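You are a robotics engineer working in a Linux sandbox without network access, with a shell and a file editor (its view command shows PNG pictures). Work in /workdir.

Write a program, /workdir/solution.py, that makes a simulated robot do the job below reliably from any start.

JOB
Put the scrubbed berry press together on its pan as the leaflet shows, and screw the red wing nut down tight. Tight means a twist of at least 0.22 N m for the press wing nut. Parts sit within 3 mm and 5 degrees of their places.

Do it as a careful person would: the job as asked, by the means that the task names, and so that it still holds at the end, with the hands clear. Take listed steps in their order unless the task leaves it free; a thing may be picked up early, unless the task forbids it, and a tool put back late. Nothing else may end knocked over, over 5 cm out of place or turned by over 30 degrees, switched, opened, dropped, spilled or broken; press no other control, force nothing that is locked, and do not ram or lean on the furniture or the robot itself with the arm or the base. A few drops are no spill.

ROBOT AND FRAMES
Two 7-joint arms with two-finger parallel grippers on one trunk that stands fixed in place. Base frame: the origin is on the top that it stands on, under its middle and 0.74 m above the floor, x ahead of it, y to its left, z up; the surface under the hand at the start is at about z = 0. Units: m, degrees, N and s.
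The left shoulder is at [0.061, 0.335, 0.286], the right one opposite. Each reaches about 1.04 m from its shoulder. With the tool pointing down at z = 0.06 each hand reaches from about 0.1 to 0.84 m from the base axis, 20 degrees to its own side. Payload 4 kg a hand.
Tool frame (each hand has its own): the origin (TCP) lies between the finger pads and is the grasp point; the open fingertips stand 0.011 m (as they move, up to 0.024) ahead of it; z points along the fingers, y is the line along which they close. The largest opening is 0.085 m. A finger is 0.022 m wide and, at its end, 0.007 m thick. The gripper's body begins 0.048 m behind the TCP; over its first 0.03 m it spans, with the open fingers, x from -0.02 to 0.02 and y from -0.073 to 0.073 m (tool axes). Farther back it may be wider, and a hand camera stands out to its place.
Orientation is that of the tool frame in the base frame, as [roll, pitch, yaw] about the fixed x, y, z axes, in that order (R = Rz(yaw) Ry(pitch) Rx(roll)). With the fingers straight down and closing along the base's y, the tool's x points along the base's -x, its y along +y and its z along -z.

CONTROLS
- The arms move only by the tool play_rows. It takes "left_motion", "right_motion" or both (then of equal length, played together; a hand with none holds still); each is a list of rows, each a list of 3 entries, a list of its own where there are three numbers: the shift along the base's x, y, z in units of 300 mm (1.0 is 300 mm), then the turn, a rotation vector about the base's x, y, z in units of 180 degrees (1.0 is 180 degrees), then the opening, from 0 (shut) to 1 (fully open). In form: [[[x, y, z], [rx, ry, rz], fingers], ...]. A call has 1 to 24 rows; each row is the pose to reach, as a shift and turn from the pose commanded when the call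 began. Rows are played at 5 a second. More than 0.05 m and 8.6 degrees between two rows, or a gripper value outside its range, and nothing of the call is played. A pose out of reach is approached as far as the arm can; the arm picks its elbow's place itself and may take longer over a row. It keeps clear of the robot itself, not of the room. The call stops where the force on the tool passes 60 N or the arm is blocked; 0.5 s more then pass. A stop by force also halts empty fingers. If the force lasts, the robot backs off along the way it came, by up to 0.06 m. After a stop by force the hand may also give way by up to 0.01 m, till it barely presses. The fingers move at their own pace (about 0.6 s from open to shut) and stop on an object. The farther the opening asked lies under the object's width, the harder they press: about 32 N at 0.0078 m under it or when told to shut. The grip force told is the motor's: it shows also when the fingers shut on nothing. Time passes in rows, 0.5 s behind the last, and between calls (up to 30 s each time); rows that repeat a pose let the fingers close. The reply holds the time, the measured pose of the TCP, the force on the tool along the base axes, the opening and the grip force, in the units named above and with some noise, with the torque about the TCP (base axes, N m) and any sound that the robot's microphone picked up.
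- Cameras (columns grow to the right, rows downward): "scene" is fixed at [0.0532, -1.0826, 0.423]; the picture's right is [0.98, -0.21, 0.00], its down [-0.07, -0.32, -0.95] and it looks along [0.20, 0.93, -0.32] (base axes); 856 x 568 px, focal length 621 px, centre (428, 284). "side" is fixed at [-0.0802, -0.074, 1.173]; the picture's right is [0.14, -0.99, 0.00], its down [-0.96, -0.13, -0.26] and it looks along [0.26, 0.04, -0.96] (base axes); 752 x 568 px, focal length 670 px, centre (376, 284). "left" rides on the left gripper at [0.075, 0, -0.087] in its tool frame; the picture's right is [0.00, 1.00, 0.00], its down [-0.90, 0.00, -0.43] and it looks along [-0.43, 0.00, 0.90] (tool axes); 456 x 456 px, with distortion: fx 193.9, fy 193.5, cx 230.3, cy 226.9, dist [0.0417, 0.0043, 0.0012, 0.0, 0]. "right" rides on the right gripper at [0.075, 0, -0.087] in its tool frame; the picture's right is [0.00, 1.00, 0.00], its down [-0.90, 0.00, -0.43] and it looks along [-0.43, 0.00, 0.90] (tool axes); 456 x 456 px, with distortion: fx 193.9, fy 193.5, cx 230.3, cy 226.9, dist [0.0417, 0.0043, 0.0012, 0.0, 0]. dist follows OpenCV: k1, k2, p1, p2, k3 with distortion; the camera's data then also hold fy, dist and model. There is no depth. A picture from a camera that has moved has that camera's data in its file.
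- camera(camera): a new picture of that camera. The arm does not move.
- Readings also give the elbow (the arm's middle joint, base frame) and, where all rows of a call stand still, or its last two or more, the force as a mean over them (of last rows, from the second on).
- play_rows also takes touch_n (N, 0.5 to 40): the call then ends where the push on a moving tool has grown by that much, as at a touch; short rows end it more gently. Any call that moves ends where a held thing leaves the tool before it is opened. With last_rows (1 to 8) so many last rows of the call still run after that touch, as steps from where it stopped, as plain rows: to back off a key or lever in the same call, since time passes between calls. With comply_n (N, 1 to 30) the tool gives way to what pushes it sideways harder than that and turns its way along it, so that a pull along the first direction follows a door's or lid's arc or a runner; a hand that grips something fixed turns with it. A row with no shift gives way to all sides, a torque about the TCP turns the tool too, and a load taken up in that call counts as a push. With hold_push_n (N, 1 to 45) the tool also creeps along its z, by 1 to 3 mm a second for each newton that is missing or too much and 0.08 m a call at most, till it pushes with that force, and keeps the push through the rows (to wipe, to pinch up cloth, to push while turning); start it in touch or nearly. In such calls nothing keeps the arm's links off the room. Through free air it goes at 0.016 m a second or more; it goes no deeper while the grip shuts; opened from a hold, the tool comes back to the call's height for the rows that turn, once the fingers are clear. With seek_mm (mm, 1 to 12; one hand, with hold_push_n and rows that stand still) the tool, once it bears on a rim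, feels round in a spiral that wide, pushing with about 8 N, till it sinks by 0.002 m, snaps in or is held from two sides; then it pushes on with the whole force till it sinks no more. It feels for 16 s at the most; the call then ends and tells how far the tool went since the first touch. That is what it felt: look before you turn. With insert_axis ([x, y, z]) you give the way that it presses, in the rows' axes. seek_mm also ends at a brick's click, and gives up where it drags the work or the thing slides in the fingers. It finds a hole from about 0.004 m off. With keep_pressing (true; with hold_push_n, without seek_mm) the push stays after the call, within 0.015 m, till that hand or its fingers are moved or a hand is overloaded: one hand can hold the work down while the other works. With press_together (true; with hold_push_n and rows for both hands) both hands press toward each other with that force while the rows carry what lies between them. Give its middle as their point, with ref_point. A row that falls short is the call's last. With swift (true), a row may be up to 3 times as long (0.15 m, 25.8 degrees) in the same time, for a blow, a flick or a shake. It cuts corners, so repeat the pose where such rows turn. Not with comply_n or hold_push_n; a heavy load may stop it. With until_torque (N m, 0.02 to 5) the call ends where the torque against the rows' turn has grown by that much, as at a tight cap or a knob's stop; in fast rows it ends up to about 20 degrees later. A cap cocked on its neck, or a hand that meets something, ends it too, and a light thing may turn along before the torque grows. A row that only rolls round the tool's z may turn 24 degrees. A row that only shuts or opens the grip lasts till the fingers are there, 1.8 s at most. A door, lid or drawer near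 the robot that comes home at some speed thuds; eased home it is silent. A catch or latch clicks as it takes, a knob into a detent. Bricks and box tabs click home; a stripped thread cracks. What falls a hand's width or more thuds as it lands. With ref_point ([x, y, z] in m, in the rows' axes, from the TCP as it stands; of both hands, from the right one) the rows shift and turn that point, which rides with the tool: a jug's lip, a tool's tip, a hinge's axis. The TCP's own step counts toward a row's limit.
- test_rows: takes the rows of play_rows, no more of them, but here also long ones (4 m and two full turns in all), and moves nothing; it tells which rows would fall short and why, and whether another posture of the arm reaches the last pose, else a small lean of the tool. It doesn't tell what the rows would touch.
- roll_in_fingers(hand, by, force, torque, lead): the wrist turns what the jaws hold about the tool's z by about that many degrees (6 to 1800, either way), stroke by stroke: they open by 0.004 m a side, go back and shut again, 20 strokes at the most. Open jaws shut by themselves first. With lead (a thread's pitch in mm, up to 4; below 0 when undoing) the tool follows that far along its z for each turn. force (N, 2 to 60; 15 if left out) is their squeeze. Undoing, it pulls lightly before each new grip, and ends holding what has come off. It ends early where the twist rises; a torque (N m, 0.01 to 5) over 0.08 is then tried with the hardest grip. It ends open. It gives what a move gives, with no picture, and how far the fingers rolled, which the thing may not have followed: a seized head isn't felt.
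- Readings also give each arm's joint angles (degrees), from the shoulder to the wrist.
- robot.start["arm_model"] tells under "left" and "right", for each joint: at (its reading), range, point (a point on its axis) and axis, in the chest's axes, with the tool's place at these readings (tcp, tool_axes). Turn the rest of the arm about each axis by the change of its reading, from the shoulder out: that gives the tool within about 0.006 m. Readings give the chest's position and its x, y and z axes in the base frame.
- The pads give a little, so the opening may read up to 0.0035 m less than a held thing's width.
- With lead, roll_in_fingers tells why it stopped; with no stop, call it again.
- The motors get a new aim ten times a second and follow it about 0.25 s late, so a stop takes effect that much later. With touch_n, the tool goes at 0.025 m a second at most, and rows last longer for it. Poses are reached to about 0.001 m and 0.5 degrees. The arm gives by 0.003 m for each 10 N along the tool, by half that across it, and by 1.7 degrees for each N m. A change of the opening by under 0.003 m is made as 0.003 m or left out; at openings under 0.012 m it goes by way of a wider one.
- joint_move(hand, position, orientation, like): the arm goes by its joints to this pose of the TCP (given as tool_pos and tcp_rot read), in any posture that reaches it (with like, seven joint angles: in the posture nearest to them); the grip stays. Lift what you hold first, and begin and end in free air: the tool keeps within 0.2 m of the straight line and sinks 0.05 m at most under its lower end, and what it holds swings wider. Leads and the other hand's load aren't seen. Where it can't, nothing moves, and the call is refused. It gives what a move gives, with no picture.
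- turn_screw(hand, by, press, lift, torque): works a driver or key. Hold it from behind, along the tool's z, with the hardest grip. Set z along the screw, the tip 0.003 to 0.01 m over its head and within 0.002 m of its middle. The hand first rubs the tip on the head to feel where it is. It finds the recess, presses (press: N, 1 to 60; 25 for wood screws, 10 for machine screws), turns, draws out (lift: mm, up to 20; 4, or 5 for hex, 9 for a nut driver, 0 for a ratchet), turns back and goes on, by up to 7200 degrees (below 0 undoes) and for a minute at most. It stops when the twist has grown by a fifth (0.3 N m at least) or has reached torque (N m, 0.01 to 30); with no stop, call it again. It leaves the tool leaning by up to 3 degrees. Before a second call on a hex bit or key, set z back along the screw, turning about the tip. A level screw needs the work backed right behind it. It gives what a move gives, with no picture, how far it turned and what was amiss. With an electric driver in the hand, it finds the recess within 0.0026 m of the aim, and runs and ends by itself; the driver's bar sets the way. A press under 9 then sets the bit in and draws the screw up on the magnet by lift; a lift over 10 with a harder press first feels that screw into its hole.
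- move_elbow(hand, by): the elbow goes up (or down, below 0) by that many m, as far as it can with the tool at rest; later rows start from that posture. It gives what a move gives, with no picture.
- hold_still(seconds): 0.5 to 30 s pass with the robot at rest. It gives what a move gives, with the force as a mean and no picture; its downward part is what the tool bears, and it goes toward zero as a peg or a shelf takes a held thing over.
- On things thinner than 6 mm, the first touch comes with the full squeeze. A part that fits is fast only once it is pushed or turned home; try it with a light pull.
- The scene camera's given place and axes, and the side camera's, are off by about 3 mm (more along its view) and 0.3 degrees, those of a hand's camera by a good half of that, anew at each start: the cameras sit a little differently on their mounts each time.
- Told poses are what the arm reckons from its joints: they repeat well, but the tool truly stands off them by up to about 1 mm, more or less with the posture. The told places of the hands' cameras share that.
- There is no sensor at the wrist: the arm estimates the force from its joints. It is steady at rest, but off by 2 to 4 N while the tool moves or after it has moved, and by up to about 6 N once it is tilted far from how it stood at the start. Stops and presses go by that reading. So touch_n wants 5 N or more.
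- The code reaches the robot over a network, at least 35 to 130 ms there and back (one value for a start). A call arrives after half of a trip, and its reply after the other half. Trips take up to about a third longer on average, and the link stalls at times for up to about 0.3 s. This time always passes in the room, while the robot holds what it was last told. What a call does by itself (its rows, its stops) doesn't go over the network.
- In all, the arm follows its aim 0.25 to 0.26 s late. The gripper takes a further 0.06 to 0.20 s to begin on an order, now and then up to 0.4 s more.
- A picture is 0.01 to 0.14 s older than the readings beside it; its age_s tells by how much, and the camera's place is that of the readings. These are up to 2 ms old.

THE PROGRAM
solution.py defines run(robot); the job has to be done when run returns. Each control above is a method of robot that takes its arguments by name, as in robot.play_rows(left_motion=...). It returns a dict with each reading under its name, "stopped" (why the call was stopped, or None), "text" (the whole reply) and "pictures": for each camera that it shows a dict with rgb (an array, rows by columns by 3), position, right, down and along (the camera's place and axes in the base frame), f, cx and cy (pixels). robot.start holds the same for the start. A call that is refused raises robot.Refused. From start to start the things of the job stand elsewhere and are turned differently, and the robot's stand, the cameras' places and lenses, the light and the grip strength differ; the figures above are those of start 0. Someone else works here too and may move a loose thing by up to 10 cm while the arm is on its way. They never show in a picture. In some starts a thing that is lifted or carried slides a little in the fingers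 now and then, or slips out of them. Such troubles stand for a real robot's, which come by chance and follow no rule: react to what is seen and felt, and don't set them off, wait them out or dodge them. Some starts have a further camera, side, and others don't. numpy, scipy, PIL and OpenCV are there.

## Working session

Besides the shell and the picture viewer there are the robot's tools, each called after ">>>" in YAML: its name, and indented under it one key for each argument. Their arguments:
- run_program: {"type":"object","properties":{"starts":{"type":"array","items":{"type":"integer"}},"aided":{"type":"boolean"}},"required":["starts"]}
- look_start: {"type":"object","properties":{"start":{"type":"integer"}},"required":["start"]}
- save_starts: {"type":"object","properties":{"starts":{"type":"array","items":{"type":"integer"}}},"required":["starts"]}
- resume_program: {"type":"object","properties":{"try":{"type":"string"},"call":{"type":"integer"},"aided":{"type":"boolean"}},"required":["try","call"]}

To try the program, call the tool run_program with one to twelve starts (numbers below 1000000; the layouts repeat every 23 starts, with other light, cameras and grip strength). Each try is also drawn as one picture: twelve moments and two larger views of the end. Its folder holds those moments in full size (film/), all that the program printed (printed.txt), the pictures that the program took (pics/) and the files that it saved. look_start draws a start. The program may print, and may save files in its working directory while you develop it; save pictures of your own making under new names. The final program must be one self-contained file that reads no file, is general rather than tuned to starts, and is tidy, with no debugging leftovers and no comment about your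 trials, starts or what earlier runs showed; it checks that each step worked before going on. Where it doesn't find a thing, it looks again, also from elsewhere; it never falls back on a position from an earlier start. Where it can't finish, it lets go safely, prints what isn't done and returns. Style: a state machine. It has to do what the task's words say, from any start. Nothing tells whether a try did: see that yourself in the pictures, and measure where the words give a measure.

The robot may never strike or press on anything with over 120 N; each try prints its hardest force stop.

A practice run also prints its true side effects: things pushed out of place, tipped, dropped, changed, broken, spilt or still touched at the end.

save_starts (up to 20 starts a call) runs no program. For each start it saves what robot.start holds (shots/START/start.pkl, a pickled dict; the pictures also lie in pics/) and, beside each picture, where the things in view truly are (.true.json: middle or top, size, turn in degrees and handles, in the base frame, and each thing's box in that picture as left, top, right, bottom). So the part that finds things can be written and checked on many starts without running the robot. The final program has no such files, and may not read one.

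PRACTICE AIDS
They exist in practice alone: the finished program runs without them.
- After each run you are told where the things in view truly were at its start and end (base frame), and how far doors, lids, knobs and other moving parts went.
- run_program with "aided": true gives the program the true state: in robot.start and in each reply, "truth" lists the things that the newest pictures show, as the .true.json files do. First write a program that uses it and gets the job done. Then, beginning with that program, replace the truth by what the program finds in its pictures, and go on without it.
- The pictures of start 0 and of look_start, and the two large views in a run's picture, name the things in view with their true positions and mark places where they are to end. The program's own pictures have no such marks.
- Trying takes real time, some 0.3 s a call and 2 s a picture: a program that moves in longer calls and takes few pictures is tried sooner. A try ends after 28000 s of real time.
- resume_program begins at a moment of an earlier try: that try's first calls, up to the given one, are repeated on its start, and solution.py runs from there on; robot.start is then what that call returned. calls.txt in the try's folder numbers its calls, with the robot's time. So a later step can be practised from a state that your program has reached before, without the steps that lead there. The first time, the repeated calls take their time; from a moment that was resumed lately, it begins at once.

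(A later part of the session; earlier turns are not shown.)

```bash
cd /workdir; cat src/d_view.py src/e_parts.py
```

```text
# ---------------------------------------------------------------- pictures and edge fitting

RAY_STEPS = np.concatenate([np.geomspace(0.001, 0.01, 6, endpoint=False), np.arange(0.01, 0.21, 0.004)])


def lookup(image, pixels):
    """The image's values at pixels of any array shape; zero outside."""
    flat = np.ascontiguousarray(np.clip(pixels, -9, 9000), np.float32).reshape(-1, 2)
    grid = np.pad(flat, ((0, -len(flat) % 512 or 512), (0, 0))).reshape(-1, 512, 2)
    values = cv2.remap(image, grid, None, cv2.INTER_LINEAR).reshape((-1,) + image.shape[2:])
    return values[:len(flat)].reshape(pixels.shape[:-1] + image.shape[2:])


def blurred(image, sigma):
    return cv2.GaussianBlur(image, (0, 0), sigma)


def hand_outlines(opening):
    """The corners of convex pieces that cover the gripper, in the tool frame."""
    y, tip = opening / 2, fingertip(opening)
    sections = [[(0.011, y, y + 0.008, tip), (0.011, y, y + 0.014, tip - 0.038)],
                [(0.014, y + 0.001, y + 0.016, tip - 0.036), (0.02, y + 0.001, y + 0.035, tip - 0.046)],
                [(0.02, y + 0.001, y + 0.035, tip - 0.044), (0.02, 0.006, 0.08, -0.075)],
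                [(0.009, 0, 0.022, -0.048), (0.016, 0, 0.035, -0.068)]]
    return [np.array([(x, side * y, z) for half, near, far, z in piece for x in (-half, half) for y in (near, far)])
            for piece in sections for side in (-1, 1)]


def camera_pose(picture):
    pose = np.eye(4)
    axes = np.column_stack([picture["right"], picture["down"], picture["along"]])
    pose[:3, :3], pose[:3, 3] = Rotation.from_matrix(axes).as_matrix(), picture["position"]
    return pose


@dataclass
class Lens:
    """A hand camera: its place on the tool and its colour cast."""
    mount: np.ndarray
    cast: np.ndarray = field(default_factory=lambda: np.zeros(2))


class View:
    """A picture of a hand camera."""

    def __init__(self, picture, lens, tool, opening):
        self.lens, self.tool = lens, tool
        self.focal = np.array([picture["f"], picture.get("fy", picture["f"])])
        self.centre = np.array([picture["cx"], picture["cy"]]) - 0.25
        self.distortion = np.array(picture.get("dist", np.zeros(5)), float)
        self.image = blurred(picture["rgb"].astype(np.float32), 0.6)
        self.clear = self.uncovered(apply(self.tool, corners) for corners in hand_outlines(opening))
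        self.lines = self._line_directions()

    def uncovered(self, hulls):
        """1 at the pixels that none of the convex hulls covers, else 0."""
        mask = np.zeros(self.image.shape[:2], np.uint8)
        mask[3:-3, 3:-3] = 1
        for corners in hulls:
            corners = corners[(corners - self.eye) @ self.camera[:3, 2] > 0.005]
            if len(corners):
                cv2.fillConvexPoly(mask, cv2.convexHull(self.project(corners).round().astype(np.int32)), 0)
        return cv2.erode(mask, np.ones((5, 5))).astype(np.float32)

    def _line_directions(self):
        """For each pixel the doubled angle of its gradient, as a vector that nears length 1 on a distinct edge."""
        level = blurred(self.image.mean(axis=2), 3)[..., None] + 25
        dx, dy = (cv2.Sobel(self.image, cv2.CV_32F, *order) / (8 * level) for order in ((1, 0), (0, 1)))
        doubled = blurred(np.dstack([(dx * dx - dy * dy).mean(axis=2), (2 * dx * dy).mean(axis=2)]), 0.7)
        return doubled / (length(doubled)[..., None] + 0.02 ** 2)

    @cached_property
    def busy(self):
        """For each pixel how much edge there is about it (0 to 1)."""
        return blurred(length(self.lines), 1.5)

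    @cached_property
    def glints(self):
        """Near 1 about small bright spots, else 0."""
        grey = self.image.mean(axis=2)
        ground = cv2.morphologyEx(grey, cv2.MORPH_OPEN, cv2.getStructuringElement(cv2.MORPH_ELLIPSE, (21, 21)))
        ground = np.maximum(ground, cv2.medianBlur(grey.astype(np.uint8), 41))
        return cv2.dilate(np.clip((grey / (ground + 1) - 1.05) / 0.25, 0, 1), np.ones((7, 7)))

    @property
    def camera(self):
        return self.tool @ self.lens.mount

    @property
    def eye(self):
        return self.camera[:3, 3]

    def project(self, points):
        camera = self.camera
        local = (points - camera[:3, 3]) @ camera[:3, :3]
        x, y = np.moveaxis(np.clip(local[..., :2] / np.maximum(local[..., 2:], 1e-4), -4, 4), -1, 0)
        k1, k2, p1, p2, k3 = self.distortion
        r2 = x * x + y * y
        radial = 1 + r2 * (k1 + r2 * (k2 + r2 * k3))
        bent = np.stack([x * radial + 2 * p1 * x * y + p2 * (r2 + 2 * x * x),
                         y * radial + 2 * p2 * x * y + p1 * (r2 + 2 * y * y)], axis=-1)
        return bent * self.focal + self.centre

    def hues(self, points):
        """How much redder than green and how much greener than blue the points look; the table has (0, 0)."""
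        return -np.diff(np.log(lookup(self.image, self.project(points)) + 8), axis=-1) - self.lens.cast

    def sees(self, points):
        return lookup(self.clear, self.project(points)) > 0.99

    def outline(self, points, directions):
        """Where edge points fall in the picture, and the edges' normals there."""
        pixels = self.project(points)
        along = unit(self.project(points + 1e-4 * directions) - pixels)
        return pixels, along[..., ::-1] * [1, -1]

    def agreement(self, pixels, normals):
        """Near 1 where the picture has an edge with that normal, about 0 on blank or cluttered ground."""
        x, y = normals[..., 0], normals[..., 1]
        found = lookup(self.lines, pixels)
        return found[..., 0] * (x * x - y * y) + found[..., 1] * 2 * x * y

    def nearest_edges(self, pixels, normals, reach):
        """How far along each normal the picture's edge lies, in pixels, and how distinct it is (0 to 1)."""
        offsets = np.arange(-reach - 1, reach + 1.01, 0.5)
        probes = pixels[:, None] + offsets[:, None] * normals[:, None]
        along = (normals[:, ::-1] * [1, -1])[:, None]
        profile = sum(lookup(self.image, probes + step * along) for step in (-1, 0, 1)) / 3
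        slope = length(profile[:, 2:] - profile[:, :-2]) / (np.sqrt(3) * (profile.mean(axis=(1, 2))[:, None] + 25))
        before, here, after, offsets = slope[:, :-2], slope[:, 1:-1], slope[:, 2:], offsets[2:-2]
        merit = ((here >= before) & (here > after)) * here / (here + 0.06) * np.exp(-(offsets / reach) ** 2)
        best = np.arange(len(pixels)), merit.argmax(axis=1)
        before, here, after = before[best], here[best], after[best]
        fine = np.clip(0.25 * (before - after) / np.minimum(before + after - 2 * here, -1e-9), -0.25, 0.25)
        return offsets[best[1]] + fine, (merit[best] > 0) * here ** 2 / (here ** 2 + 0.025 ** 2)


@dataclass(eq=False)
class Body:
    """A shape at a pose."""
    shape: Shape
    pose: np.ndarray

    @property
    def middle(self):
        return apply(self.pose, self.shape.middle)

    @property
    def points(self):
        return apply(self.pose, self.shape.points)

    def distance(self, points, within=np.inf):
        """The signed distance to the body; where that is surely over within, only a lower bound."""
        distances = length(points - self.middle) - self.shape.radius
        near = distances < within
        if near.any():
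            distances[near] = self.shape.distance(apply(inverse(self.pose), points[near]))
        return distances

    def visible_edges(self, view, others=(), masked=True):
        """The edge points that the view can tell apart, with their directions, in the body's own frame."""
        eye = view.eye
        curves = self.shape.edges(apply(inverse(self.pose), eye))
        edges, owner = np.vstack(curves), np.repeat(np.arange(len(curves)), [len(curve) for curve in curves])
        points = apply(self.pose, edges[:, :3])
        keep = np.flatnonzero(view.sees(points) | (not masked))
        for body in (self, *others):
            to_eye = eye - points[keep]
            rays = points[keep, None] + RAY_STEPS[:, None] * unit(to_eye)[:, None]
            depth = -0.0002 if body is self else np.minimum(RAY_STEPS / 4 - 0.001, 0.0015)
            blocked = (body.distance(rays, 0.002) < depth) & (RAY_STEPS < length(to_eye)[:, None])
            keep = keep[~blocked.any(axis=1)]
        edges, owner, points = edges[keep], owner[keep], points[keep]
        pixels, normals = view.outline(points, edges[:, 3:] @ self.pose[:3, :3].T)
        a, b = cKDTree(pixels).query_pairs(4.0, output_type="ndarray").T
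        merging = ((owner[a] != owner[b]) & (np.abs((normals[a] * normals[b]).sum(1)) > 0.9)
                   & (np.abs(((pixels[a] - pixels[b]) * normals[a]).sum(1)) < 2.0))
        ranges = length(points - eye)
        return np.delete(edges, np.where(ranges[a] > ranges[b], a, b)[merging], axis=0)


def fit_edges(sightings, place, spread, reaches):
    """The parameters, near zero by about their spread, that lay a body's edges onto the pictures' edges.

    sightings holds pairs of a view and the edges to be found in it. place(parameters, view) gives the body's
    pose for that view, and reaches tells for each round how many pixels away an edge is looked for.
    """
    spread = np.array(spread, float)
    sightings = [(view, edges) for view, edges in sightings if len(edges)]
    values = np.zeros(len(spread))
    for reach in reaches if sightings else ():
        slopes, offsets, weights = [], [], []
        for view, edges in sightings:
            pose = place(values * spread, view)
            pixels, normals = view.outline(apply(pose, edges[:, :3]), edges[:, 3:] @ pose[:3, :3].T)
            offset, weight = view.nearest_edges(pixels, normals, reach)
            moved = [view.project(apply(place((values + step) * spread, view), edges[:, :3]))
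                     for step in 0.01 * np.eye(len(spread))]
            slopes.append(((np.array(moved) - pixels) * normals).sum(axis=2).T / 0.01)
            offsets.append(offset)
            weights.append(weight * (lookup(view.clear, pixels) > 0.99))
        slopes, offsets, weights = np.vstack(slopes), np.concatenate(offsets), np.concatenate(weights)
        step = np.zeros(len(spread))
        for scale in (reach, reach / 2, reach / 3, reach / 3):
            weighted = slopes.T * (weights / (1 + ((offsets - slopes @ step) / scale) ** 2) ** 2)
            step = np.linalg.solve(weighted @ slopes + np.eye(len(spread)), weighted @ offsets - values)
        values += step
    return values * spread


def support(body, views, others=()):
    """How well the pictures bear the body out (1 at best), and on how many edge points that rests."""
    scores = [np.zeros(0)]
    for view in views:
        edges = body.visible_edges(view, others)
        scores.append(view.agreement(*view.outline(apply(body.pose, edges[:, :3]), edges[:, 3:] @ body.pose[:3, :3].T)))
    scores = np.concatenate(scores)
    return scores.sum() / (len(scores) + 5), len(scores)


def refined(body, views, spread, others=(), reaches=(4, 3, 2), axes=np.eye(3)):
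    """The body moved onto its edges in the pictures; spread says how far it may shift and turn on each axis."""
    spread = np.array(spread, float)
    free = np.flatnonzero(spread)
    for rounds in (reaches, (2, 1.5, 1.5)):
        start = body.pose @ shift(*body.shape.middle)

        def place(values, _view=None):
            change = np.zeros(6)
            change[free] = values
            return nudged(start, (change.reshape(2, 3) @ axes.T).ravel()) @ shift(*-body.shape.middle)

        sightings = [(view, body.visible_edges(view, others)) for view in views]
        body = Body(body.shape, place(fit_edges(sightings, place, spread[free], rounds)))
    return body


# ---------------------------------------------------------------- the press and its parts

FLOOR = 0.055
RING_TOP = 0.0686
SPINDLE_TOP = 0.19
OUTLET = 0.090
POCKET = 0.056
POCKET_ANGLES = range(0, 360, 45)

# The pan's frame lies on the table under the spindle, its x axis toward the outlet.
SPINDLE = Tube(0, 0.007, FLOOR, SPINDLE_TOP)
PAN = Shape(
    Tube(0, 0.115, 0.046, FLOOR), Tube(0.108, 0.115, FLOOR, 0.0703), Octagon(0.0463, 0.0663, FLOOR, RING_TOP), SPINDLE,
    Tube(0, 0.014, 0.015, FLOOR, at=(OUTLET, 0)),
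    *[Block(size, turn("z", angle) @ shift(*middle)) for angle in (60, 180, 300)
      for size, middle in (((0.05, 0.026, 0.01), (0.116, 0, 0.005)), ((0.03, 0.016, 0.044), (0.102, 0, 0.022)))],
    edges=[circle([0, 0, 0.0703], 0.1078)] + [
        segment(*apply(turn("z", angle), [(flat, -half, RING_TOP), (flat, half, RING_TOP)]))
        for flat, half in ((0.0462, 0.017), (0.0502, 0.016), (0.0615, 0.016), (0.0663, 0.025))
        for angle in POCKET_ANGLES])

# The leaflet's frame lies under the middle of its lower edge, its x axis toward the back.
SHEET = Block((0.002, 0.42, 0.297), shift(z=0.003) @ turn("y", 30) @ shift(z=0.1485))
LEAFLET = Shape(SHEET, Block((0.19, 0.42, 0.002), shift(0.1, 0, 0.001)), Block((0.08, 0.3, 0.15), shift(0.15, 0, 0.075)),
                edges=SHEET.rims)

TRUNK = Shape(Tube(0, 0.052, 0, 0.047), Tube(0, 0.042, 0, 0.085), Block((0.19, 0.054, 0.024), shift(-0.016, 0.006, 0.091)),
              Rod((0, 0, 0.1), (-0.155, 0, 0.72), 0.018), Ball((-0.11, 0, 0.83), 0.15))

RACK_BLOCK = Block((0.128, 0.184, 0.022), shift(z=0.011))
RACK = Shape(RACK_BLOCK)
SLOTS = [shift(x, y, 0.006) for x in (-0.033, 0.033) for y in (-0.069, -0.023, 0.023, 0.069)]


@dataclass(eq=False)
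class Grip:
    """The tool's pose in a part's frame, and the part's width between the pads."""
    pose: np.ndarray
    width: float

    @property
    def pad(self):
        """The middle of the contact, in the tool frame."""
        return 0, 0, fingertip(self.width) - 0.01


def grips(width, lowest, depth, tilts, at=(0.0, 0.0), azimuths=(0,)):
    """Grips on an upright part, tilted about the closing line.

    The pads reach down to lowest, and their point depth behind the fingertips lies over the point at.
    """
    heights = lowest + depth * np.cos(np.radians(tilts)) + 0.011 * np.abs(np.sin(np.radians(tilts)))
    return [Grip(shift(*at, height) @ aimed(azimuth, tilt) @ shift(z=depth - fingertip(width)), width)
            for tilt, height in zip(tilts, heights) for azimuth in azimuths]


@dataclass(eq=False)
class Kind:
    """A kind of thing, with its grips, the best first.

    Its hue is as View.hues gives it. A turn by period about its z axis leaves it the same (0: any turn).
    A body of the kind counts as seen from the support sure on.
    """
    name: str
    shape: Shape
    hue: tuple
    period: int = 0
    sure: float = 0.5
    grips: list = ()

    @property
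    def turns(self):
        return np.array([turn("z", angle) for angle in range(0, 360, self.period or 15)])


METAL = (0.0, 0.0)
STRAINER = Kind(
    "strainer", Shape(Tube(0, 0.0095, 0, 0.012), Tube(0, 0.0145, 0.012, 0.014), Tube(0, 0.0125, 0.014, 0.033)),
    METAL, 0, 0.35, grips(0.025, 0.0165, 0.01, (0, -20, 20, 40, 55, -40)))
DRAIN_PLATE = Kind(
    "drain plate", Shape(Tube(0.00775, 0.045, 0, 0.0035), Tube(0.00775, 0.0115, 0.0035, 0.02)),
    METAL, 0, 0.5, grips(0.023, 0.0045, 0.009, (50, 56, -42, 0, 25)))
PRESS_PLATE = Kind(
    "press plate", Shape(Tube(0.0125, 0.045, 0, 0.016), Tube(0.0125, 0.025, 0.016, 0.03)),
    (0.15, 0.17), 0, 0.55, grips(0.05, 0.017, 0.01, (40, 50, -38, 0, 20)))
SPACER = Kind(
    "spacer", Shape(Tube(0.00775, 0.027, 0, 0.022)),
    (0.26, 0.21), 0, 0.55, grips(0.054, 0.002, 0.01, (40, 25, 50, 0, -35)))
STAVE = Kind(
    "stave", Shape(Block((0.036, 0.01, 0.095), shift(z=0.0475))),
    (0.2, 0.29), 180, 0.3, grips(0.01, 0.077, 0.009, (0,)) + grips(0.01, 0.072, 0.01, (-20, 20, -35, 35, 50)))
HOOP = Kind(
    "hoop", Shape(Octagon(0.053, 0.065, 0.015, 0.018), Octagon(0.062, 0.065, 0, 0.015),
                  *[Block((0.004, 0.03, 0.026), shift(x, 0, 0.031)) for x in (-0.063, 0.063)]),
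    METAL, 180, 0.45, grips(0.004, 0.021, 0.011, (0, 20, -20, 35, -35), (0.063, 0), (90, -90)))
COLLAR = Kind(
    "collar", Shape(Tube(0.00775, 0.022, 0, 0.01)),
    (0.24, 0.9), 0, 0.5, grips(0.044, 0.001, 0.005, (0,)) + grips(0.044, 0.001, 0.012, (35, 50, -35)))
NUT = Kind(
    "wing nut", Shape(Tube(0.0075, 0.0155, 0, 0.03),
                      *[Rod((side * 0.016, 0, 0.021), (side * 0.045, 0, 0.021), 0.0055) for side in (-1, 1)],
                      *[Ball((side * 0.05, 0, 0.021), 0.0095) for side in (-1, 1)]),
    (0.8, 0.08), 180, 0.45, grips(0.031, 0.008, 0.01, (0, 20, -20, 40)))
FULL_RACK = Kind(
    "stave rack", Shape(RACK_BLOCK, *[Block((0.036, 0.01, 0.095), slot @ shift(z=0.0475)) for slot in SLOTS],
                        edges=[edge for edge in RACK_BLOCK.rims if edge[:, 2].min() > 0.02]), (0.19, 0.24), 180)


@dataclass(eq=False)
class Seat:
    """Where a part is put, in the pan's frame, and the height at which its underside first meets its guide."""
    kind: Kind
    pose: np.ndarray
    entry: float
    any_turn: bool = False


STAVE_TOP = FLOOR + 0.095
# In the leaflet's order.
SEATS = [Seat(STRAINER, shift(OUTLET, 0, FLOOR - 0.012), FLOOR),
         Seat(DRAIN_PLATE, shift(z=FLOOR), SPINDLE_TOP),
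         Seat(PRESS_PLATE, shift(z=FLOOR + 0.004), SPINDLE_TOP),
         *[Seat(SPACER, shift(z=FLOOR + 0.034 + 0.022 * below), SPINDLE_TOP) for below in range(3)],
         *[Seat(STAVE, turn("z", angle) @ shift(POCKET, 0, FLOOR) @ turn("z", 90), RING_TOP) for angle in POCKET_ANGLES],
         Seat(HOOP, shift(z=STAVE_TOP - 0.015) @ turn("z", 90), STAVE_TOP),
         Seat(COLLAR, shift(z=FLOOR + 0.1), SPINDLE_TOP),
         Seat(NUT, shift(z=FLOOR + 0.11), SPINDLE_TOP, any_turn=True)]
```

```bash
cd /workdir; cat src/f_find.py src/g_arm.py src/h_world.py
```

```text
# ---------------------------------------------------------------- finding things

def grid(centre, half, spacing, z=0.0):
    """Points of a level square or oblong about centre."""
    steps = [np.arange(-count, count + 1) * spacing for count in np.round(np.broadcast_to(half, 2) / spacing)]
    return np.stack(np.meshgrid(centre[0] + steps[0], centre[1] + steps[1], [z], indexing="ij"), axis=-1)[:, :, 0]


def best_placement(shape, poses, half, spacing, views, others=(), axes=np.eye(3)):
    """The body that fits the pictures best, of those at the poses or up to half off them along the first two axes."""
    offsets = grid((0, 0), half, spacing).reshape(-1, 1, 3) @ axes.T
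    line_maps = [blurred(view.lines, max(1.0, 0.5 * spacing * view.focal[0] / length(view.eye - poses[0][:3, 3])))
                 for view in views]
    best_score, best = -np.inf, None
    for pose in poses:
        total, count = np.zeros(len(offsets)), np.full(len(offsets), 30.0)
        for view, lines in zip(views, line_maps):
            edges = Body(shape, pose).visible_edges(view, others, masked=False)
            edges = edges[::len(edges) // 100 + 1]
            points = apply(pose, edges[:, :3])
            x, y = view.outline(points, edges[:, 3:] @ pose[:3, :3].T)[1].T
            pixels = view.project(points + offsets)
            found, clear = lookup(lines, pixels), lookup(view.clear, pixels)
            total += ((found[..., 0] * (x * x - y * y) + found[..., 1] * 2 * x * y) * clear).sum(axis=1)
            count += clear.sum(axis=1)
        scores = total / count
        if scores.max() > best_score:
            best_score, best = scores.max(), Body(shape, shift(*offsets[scores.argmax(), 0]) @ pose)
    return best


def nearest_views(point, views, count=6):
    return sorted((view for view in views if view.sees(point)), key=lambda view: length(view.eye - point))[:count]


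def learn_cast(view):
    """Takes the colour of the bare table, which fills most of the view, as neutral."""
    points = grid((0.28, view.eye[1]), (0.26, 0.4), 0.01).reshape(-1, 3)
    view.lens.cast = view.lens.cast + np.median(view.hues(points[view.sees(points)]), axis=0)


def find_pan(views):
    """The pan with its outlet on any of the ring's flats, or None."""
    points = grid((0.35, 0.0), (0.4, 0.7), 0.005, 0.06)
    votes = sum(view.sees(points) * np.where(view.hues(points)[..., 0] < -0.12, 1.0, -1.0) for view in views)
    disc = length(grid((0, 0), 0.14, 0.005))
    kernel = np.select([disc < 0.11, (disc > 0.125) & (disc < 0.14)], [1.0, -1.0])
    match = cv2.filter2D(np.sign(votes), -1, kernel, borderType=cv2.BORDER_CONSTANT)
    x, y, _ = points[np.unravel_index(match.argmax(), match.shape)]
    pan = best_placement(PAN, [shift(x, y) @ turn("z", angle) for angle in range(160, 205, 5)], 0.033, 0.003, views)
    pan = refined(pan, views, (0.005, 0.005, 0, 0, 0, 4))
    score, count = support(pan, views)
    return pan if score > 0.3 and count > 150 else None


def sighted_pan(pan, view, others=()):
    """The pan where this one view shows it, which shares the errors of the hand that took the view."""
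    pan = best_placement(PAN, [pan.pose], 0.007, 0.001, [view], others)
    return refined(pan, [view], (0.002, 0.002, 0.002, 0, 0, 0.5), others, reaches=(2.5, 2, 2))


def calibrate(lens, pan, views):
    """Learns where the camera truly sits from views of the pan from several sides; gives the pan."""
    slopes = np.vstack([np.hstack([np.eye(3, 2), -view.tool[:3, :3]]) for view in views])
    offsets = np.concatenate([sighted_pan(pan, view).middle - pan.middle for view in views])
    found = np.linalg.solve(slopes.T @ slopes + np.diag([0, 0, 0.02, 0.02, 0.02]), slopes.T @ offsets)
    pan, lens.mount = Body(PAN, shift(*found[:2]) @ pan.pose), shift(*found[2:]) @ lens.mount
    for reaches in ((3, 2, 2), (1.5, 1.5)):
        def moved(values, start=pan.pose):
            return nudged(start, [values[0], values[1], 0, 0, 0, values[2]])

        def place(values, view):
            return view.camera @ inverse(nudged(np.eye(4), values[3:])) @ inverse(view.camera) @ moved(values)

        found = fit_edges([(view, pan.visible_edges(view)) for view in views], place,
                          (0.002, 0.002, 3, 0.002, 0.002, 0.002, 0.05, 0.05, 0.1), reaches)
        pan, lens.mount = Body(PAN, moved(found)), lens.mount @ nudged(np.eye(4), found[3:])
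    return pan


def facing_outlet(pan, views):
    """The pan turned so that its x axis points to the hole in its floor, or None. Stains have less contrast."""
    patch = grid((OUTLET, 0), 0.008, 0.002, FLOOR).reshape(-1, 3)
    poses = [pan.pose @ turn("z", angle) for angle in POCKET_ANGLES]
    greys = np.array([[lookup(view.image, view.project(apply(pose, patch))).mean(axis=1) for view in views]
                      for pose in poses])
    contrasts = np.median(greys.std(axis=2) / (greys.mean(axis=2) + 1), axis=1)
    return Body(PAN, poses[contrasts.argmax()]) if contrasts.max() > 1.5 * np.sort(contrasts)[-2] else None


def find_leaflet(views, pan):
    """The leaflet on its stand behind the pan, or None."""
    centre = pan.pose[:3, 3] + [0.22, 0, 0]
    views = nearest_views(centre, views, 8)
    poses = [shift(*centre) @ turn("z", angle) for angle in range(-15, 16, 3)]
    leaflet = best_placement(LEAFLET, poses, (0.12, 0.36), 0.01, views)
    leaflet = refined(leaflet, views, (0.01, 0.01, 0, 0, 0, 3), reaches=(6, 4, 3))
    return leaflet if support(leaflet, views)[0] > 0.5 else None


def likeness(kind, views, cells, others):
    """In what share of the views each cell looks like the kind. Metal is as grey as the bench, but not blank."""
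    votes, count = np.zeros(cells.shape[:2]), np.full(cells.shape[:2], 0.3)
    for view in views:
        pixels = view.project(cells)
        free = view.uncovered(apply(body.pose, hull) for body in others for hull in body.shape.hulls)
        weight = lookup(view.clear * free, pixels) * np.clip(unit(view.eye - cells)[..., 2] * 2 - 0.8, 0, 1)
        alike = length(view.hues(cells) - kind.hue) < 0.06 + 0.2 * length(np.array(kind.hue))
        if kind.hue == METAL:
            alike = alike * lookup(view.glints if kind is STRAINER else view.busy, pixels)
        votes += weight * alike
        count += weight
    return votes / count


def candidates(kind, views, centre, half, others, count):
    """The likeliest bodies of the kind that stand on the bench about centre, each with its score; the best first."""
    shape, spacing = kind.shape, 0.004
    cells = grid(centre, half, spacing, 0.034 if kind is STRAINER else min(shape.middle[2], 0.02))
    radius = length(shape.points[:, :2]).max()
    inside = length(grid((0, 0), 1.5 * radius + 0.008, spacing)) < radius
    kernel = inside / inside.sum() - 0.5 * ~inside / (~inside).sum()
    match = cv2.filter2D(likeness(kind, views, cells, others), -1, kernel, borderType=cv2.BORDER_CONSTANT)
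    found = []
    while len(found) < count and match.max() > 0.03:
        peak, cell = match.max(), cells[np.unravel_index(match.argmax(), match.shape)]
        match[length(cells - cell) < 1.3 * radius + 0.01] = 0
        near = nearest_views(cell, views)
        poses = [shift(*cell[:2]) @ turn("z", angle) for angle in range(0, kind.period or 1, 9)]
        body = best_placement(shape, poses, 0.012 + radius / 5, 0.003, near, others)
        body = refined(body, near, (0.004, 0.004, 0, 0, 0, 5 * bool(kind.period)), others)
        found.append((support(body, near, others)[0] + 0.3 * peak, body))
    return sorted(found, key=lambda pair: -pair[0])


def measured_in_hand(body, view, pad):
    """The held body as the view shows it: it may have slid along the pads, and turned about their point pad."""
    axes = view.tool[:3, :3]
    poses = [view.tool @ shift(*pad) @ turn("y", angle) @ inverse(view.tool @ shift(*pad)) @ body.pose
             for angle in (0, -5, 5, -10, 10)]
    spread = (0.003, 0.0003, 0.003, 0.2, 2, 0.2)
    tries = [body, best_placement(body.shape, poses, 0.01, 0.002, [view], axes=axes[:, [0, 2, 1]])]
    tries = [refined(start, [view], spread, axes=axes) for start in tries]
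    scores = [support(found, [view])[0] for found in tries]
    best = int(scores[1] > scores[0] + 0.04)
    return tries[best], scores[best]


# ---------------------------------------------------------------- driving the arms

TOUCH = 8.0


class Setback(Exception):
    """A step that did not work as planned."""


class Readings:
    """The robot, and the newest of each of its readings."""

    def __init__(self, robot):
        self.robot, self.values = robot, dict(robot.start)

    def call(self, control, **arguments):
        try:
            reply = getattr(self.robot, control)(**arguments)
        except self.robot.Refused as refusal:
            raise Setback(f"{control} was refused: {refusal}") from None
        self.values.update(reply)
        return reply


class Arm:
    ROWS_PER_CALL = 24

    def __init__(self, readings, hand):
        self.readings, self.hand = readings, hand
        self.side = 1 if hand == "left" else -1
        self.kinematics = Kinematics(readings.robot.start, hand)
        self.aim, self.grip = self.pose, min(self.opening, FULL_OPENING)
        picture = readings.robot.start["pictures"].get(hand) or self._picture()
        self.lens = Lens(inverse(self.pose) @ camera_pose(picture))
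        self.first_view = View(picture, self.lens, self.pose, self.grip)
        foot = self.kinematics.points[0, :2]
        self.base = Body(Shape(Tube(0, 0.055, 0, 0.22, foot), Ball([*foot, self.kinematics.shoulder[2]], 0.085)),
                         np.eye(4))

    def _reading(self, name):
        return np.array(self.readings.values[f"{self.hand}_{name}"], float)

    @property
    def pose(self):
        pose = shift(*self._reading("tool_pos"))
        pose[:3, :3] = Rotation.from_euler("xyz", self._reading("tcp_rot"), degrees=True).as_matrix()
        return pose

    @property
    def posture(self):
        return np.radians(self._reading("joint angles"))

    @property
    def opening(self):
        return float(self._reading("gripper_width"))

    @property
    def force(self):
        return self._reading("wrist_force")

    @property
    def torque(self):
        return self._reading("ft_torque")

    def body(self):
        """The whole arm, as it stands now, as an obstacle."""
        (tool,), (points,), _ = self.kinematics.chain(self.posture[None])
        palm = apply(tool, (0, 0, -0.11))
        return Body(Shape(Rod(points[1], points[3], 0.065), Rod(points[3], points[5], 0.06), Rod(points[5], palm, 0.06),
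                          Ball(palm, 0.11), Ball(apply(tool, (0, 0, -0.03)), 0.08)), np.eye(4))

    def _picture(self):
        return self.readings.call("camera", camera=self.hand)["pictures"][self.hand]

    def look(self):
        return View(self._picture(), self.lens, self.pose, min(self.opening, FULL_OPENING))

    def _rows(self, poses):
        changes = difference(np.array(poses), self.aim) / [0.3, 0.3, 0.3, 180, 180, 180]
        return [[change[:3].tolist(), change[3:].tolist(), self.grip / FULL_OPENING] for change in changes]

    def _calls(self, goals, stride, sweep, pause):
        """The poses on the way through the goals, in lots that one call can play."""
        poses, start = [], self.aim
        for goal in goals:
            change = difference(goal, start)
            count = int(np.ceil(max(length(change[:3]) / stride, length(change[3:]) / sweep, 1e-6)))
            poses += [nudged(start, change * step / count) for step in range(1, count + 1)]
            start = goal
        poses += poses[-1:] * pause
        size = min(self.ROWS_PER_CALL, int(170 / sweep))
        return [poses[first:first + size] for first in range(0, len(poses), size)]

    def move(self, *goals, stride=0.04, sweep=7.0, pause=0, **options):
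        """Moves along straight lines through the goals; tells why it stopped early, else None."""
        for poses in self._calls(goals, stride, sweep, pause):
            reply = self.readings.call("play_rows", **{f"{self.hand}_motion": self._rows(poses)}, **options)
            short = next((f"{name}: {text}" for name, text in reply.items() if "out of reach" in name), None)
            if reply["stopped"] or short:
                self.aim = self.pose
                return reply["stopped"] or short
            self.aim = poses[-1]
        return None

    def go(self, *goals, **options):
        """A move through free air, which has to arrive."""
        why = self.move(*goals, **options)
        if why:
            raise Setback(why)
        if length(difference(self.aim, self.pose)[:3]) > 0.002:
            self.aim = self.pose

    def feel(self, *goals, force=TOUCH):
        """A slow move that ends at a touch; tells whether there was one."""
        why = self.move(*goals, stride=0.005, touch_n=force)
        if why and "as much as was asked" not in why:
            raise Setback(why)
        return bool(why)

    def settle(self, goal, point):
        """Comes down onto the goal, as judged at a point of the tool frame.

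        Friction makes the joints stop short in a way that repeats, so each correction also comes from above.
        """
        for _ in range(3):
            self.aim, above = self.pose, shift(z=0.006) @ goal
            self.go(above, above, goal, stride=0.012, pause=1)
            if length(apply(goal, point) - apply(self.pose, point)) < 0.0005:
                break

    def seek(self):
        """Feels round on a rim, pressing down, until the held thing sinks."""
        self.move(self.aim, pause=1, hold_push_n=TOUCH, seek_mm=4, insert_axis=[0, 0, -1])
        self.aim = self.pose

    def twist(self, degrees, sweep=20.0, **options):
        """Rolls the tool about its own z; tells why it stopped early, else None."""
        goals = [self.aim @ turn("z", degrees * share) for share in np.linspace(0, 1, int(abs(degrees) / sweep) + 2)[1:]]
        return self.move(*goals, sweep=sweep, **options)

    def set_opening(self, opening, pause=2):
        self.grip = float(np.clip(opening, 0, FULL_OPENING))
        self.move(self.aim, pause=pause)

    def swing(self, posture):
        """Goes to the posture on a straight line of the joints, in pieces short enough to be taken directly."""
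        start = self.posture
        pieces = int(np.ceil((np.abs(posture - start) / np.radians([50, 40, 50, 50, 80, 60, 150])).max() + 1e-9))
        for share in np.arange(1, pieces + 1) / pieces:
            like = start + share * (posture - start)
            goal = self.kinematics.pose(like)
            reply = self.readings.call(
                "joint_move", hand=self.hand, position=goal[:3, 3].tolist(), like=np.degrees(like).tolist(),
                orientation=Rotation.from_matrix(goal[:3, :3]).as_euler("xyz", degrees=True).tolist())
            arrived = not reply["stopped"] and length(difference(goal, self.pose)[:3]) < 0.003
            self.aim = goal if arrived else self.pose
            if reply["stopped"] or np.abs(self.posture - like).max() > np.radians(25):
                raise Setback(reply["stopped"] or "the arm took another posture")


# ---------------------------------------------------------------- planning

HOVER = 0.31
RISES = np.array([0, 0.012, 0.025, 0.04, 0.06, 0.085, 0.115, 0.15, 0.2, 1.0])


def tightness(room):
    """From 0 with ample room to 1 with none left; infinite where room lacks."""
    return np.where(room > 0, np.exp(-np.abs(room)), np.inf)


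def travel_cost(posture, postures):
    return 0.06 * np.abs(postures - posture) @ [1, 1, 1, 1, 1, 1, 0.5]


@dataclass(eq=False)
class Way:
    """A path between a tool pose and the free air above it: straight up, or slanting back toward the wrist."""
    end: np.ndarray
    slanting: bool
    cost: float = 0.0
    top: np.ndarray = None

    def at(self, rise):
        rise = min(rise, HOVER - self.end[2, 3])
        back = self.slanting * np.interp(rise, (0.006, 0.04, 0.25), (0, 0.04, 0.09))
        return shift(*(rise * UP - back * unit(self.end[:3, 0] * [1, 1, 0]))) @ self.end

    def between(self, start, stop):
        """The poses to go through from one rise to another."""
        corners = [rise for rise in (0.006, 0.04) if self.slanting and min(start, stop) < rise < max(start, stop)]
        return [self.at(rise) for rise in sorted(corners, reverse=stop < start) + [stop]]


class World:
    """What stands on the bench, as far as it is known. The bench and its pan stand in a corner of the room."""

    CORNER = np.array([0.46, 0.615])
    BERTH = 0.012

    def __init__(self, arms, pan):
        self.pan = pan
        self.furniture = [Body(TRUNK, np.eye(4))] + [arm.base for arm in arms]
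        self.resting = {arm: arm.body() for arm in arms}
        self.things = []

    def occluders(self, *but):
        return [body for body in (self.pan, *self.furniture, *self.things) if body not in but]

    def gaps(self, spheres, arm, ignore=()):
        """How much room each set of spheres has. What is no part of the job gets a wider berth."""
        centres, radii = spheres[..., :3], spheres[..., 3]
        nearest = (self.pan.pose[:2, 3] + self.CORNER - centres[..., :2]).min(axis=-1) - self.BERTH
        wide = self.furniture + [body for other, body in self.resting.items() if other is not arm]
        for body in (*wide, self.pan, *self.things):
            if body not in ignore:
                distance = body.distance(centres, radii + 0.06) - (self.BERTH if body in wide else 0.0005)
                nearest = np.minimum(nearest, distance)
        return np.where((centres[..., 2] > 1.3 * radii - 0.002).all(axis=-1), (nearest - radii).min(axis=-1), -1.0)

    def hand_risk(self, arm, tools, carried, ignore=()):
        spheres = np.broadcast_to(carried, tools.shape[:-2] + carried.shape).copy()
        spheres[..., :3] = carried[:, :3] @ np.swapaxes(tools[..., :3, :3], -1, -2) + tools[..., None, :3, 3]
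        return tightness(self.gaps(spheres, arm, ignore) / 0.008)

    def link_risk(self, arm, postures):
        hand, links = arm.kinematics.spheres(postures, hand_spheres(FULL_OPENING)[::3])
        own = length(hand[:, :, None, :3] - links[:, None, :4, :3]) - hand[:, :, None, 3] - links[:, None, :4, 3]
        return tightness(np.minimum(self.gaps(links, arm, [arm.base]), own.min(axis=(1, 2))) / 0.025)

    def posture_risk(self, arm, postures):
        straight_wrist = np.exp(-np.abs(postures[:, 5]) / 0.25)
        return self.link_risk(arm, postures) + tightness((arm.kinematics.leeway(postures) - 3) / 10) + straight_wrist

    def best_posture(self, arm, goals, carried):
        """The safest near posture that holds one of the goals, or None."""
        postures, which = arm.kinematics.solutions(goals)
        if not len(postures):
            return None
        costs = (self.hand_risk(arm, goals, carried)[which] + self.posture_risk(arm, postures)
                 + travel_cost(arm.posture, postures))
        return postures[costs.argmin()] if np.isfinite(costs.min()) else None

    def best_way(self, arm, ways, loads, start):
        """The best of the ways for an arm that comes from the posture start, or None.

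        Each load is a set of spheres that ride with the tool, and the bodies that it may touch.
        """
        paths = np.array([[way.at(rise) for rise in RISES] for way in ways])
        costs = np.array([way.cost + 0.3 * way.slanting for way in ways])
        costs += np.max([self.hand_risk(arm, paths, *load).max(axis=1) for load in loads], axis=0)
        free = np.flatnonzero(np.isfinite(costs))
        if not len(free):
            return None
        postures, which = arm.kinematics.solutions(paths[free, 0])
        if not len(postures):
            return None
        which, risks = free[which], self.posture_risk(arm, postures)
        for goals in paths[which][:, [3, 5, 7, 8, 9]].swapaxes(0, 1):
            before, postures = postures, arm.kinematics.follow(postures, goals, 3)
            smooth = arm.kinematics.reaches(postures, goals) & (np.abs(postures - before).max(axis=1) < 0.7)
            risks = np.maximum(risks, np.where(smooth, self.posture_risk(arm, postures), np.inf))
        costs = costs[which] + risks + travel_cost(start, postures)
        best = costs.argmin()
        return replace(ways[which[best]], cost=costs[best], top=postures[best]) if np.isfinite(costs[best]) else None

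    def route(self, arm, goal, carried):
        """Postures to swing through, the goal last."""
        kinematics, ends = arm.kinematics, np.array([arm.posture, goal])

        def risks(postures):
            tools = kinematics.chain(postures)[0]
            return np.maximum(self.hand_risk(arm, tools, carried), self.link_risk(arm, postures)), tools[:, 2, 3]

        bearable, heights = risks(ends)
        bearable, lowest = np.clip(bearable.max() + 0.1, 0.4, 1.0), heights.min() - 0.03

        def clear(a, b):
            risk, heights = risks(np.linspace(a, b, int(np.abs(b - a).max() / 0.07) + 3)[1:-1])
            return risk.max() <= bearable and heights.min() > lowest

        if clear(*ends):
            return [goal]
        random = np.random.default_rng(0)
        trees = [[[ends[0]]], [[goal]]]
        for attempt in range(400):
            near, far = trees[attempt % 2], trees[1 - attempt % 2]
            spread = np.radians([30, 20, 30, 20, 30, 25, 40]) * (0.4 + attempt / 150)
            via = np.clip(ends[0] + random.random(7) * (goal - ends[0]) + spread * random.normal(size=7),
                          kinematics.low + 0.1, kinematics.high - 0.1)
            branch, other = (min(tree, key=lambda path: length(path[-1] - via)) for tree in (near, far))
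            if clear(branch[-1], via):
                near.append(branch + [via])
                if clear(via, other[-1]):
                    path = branch + [via] + other[::-1]
                    return (path[::-1] if attempt % 2 else path)[1:]
        raise Setback("no way leads there")
```

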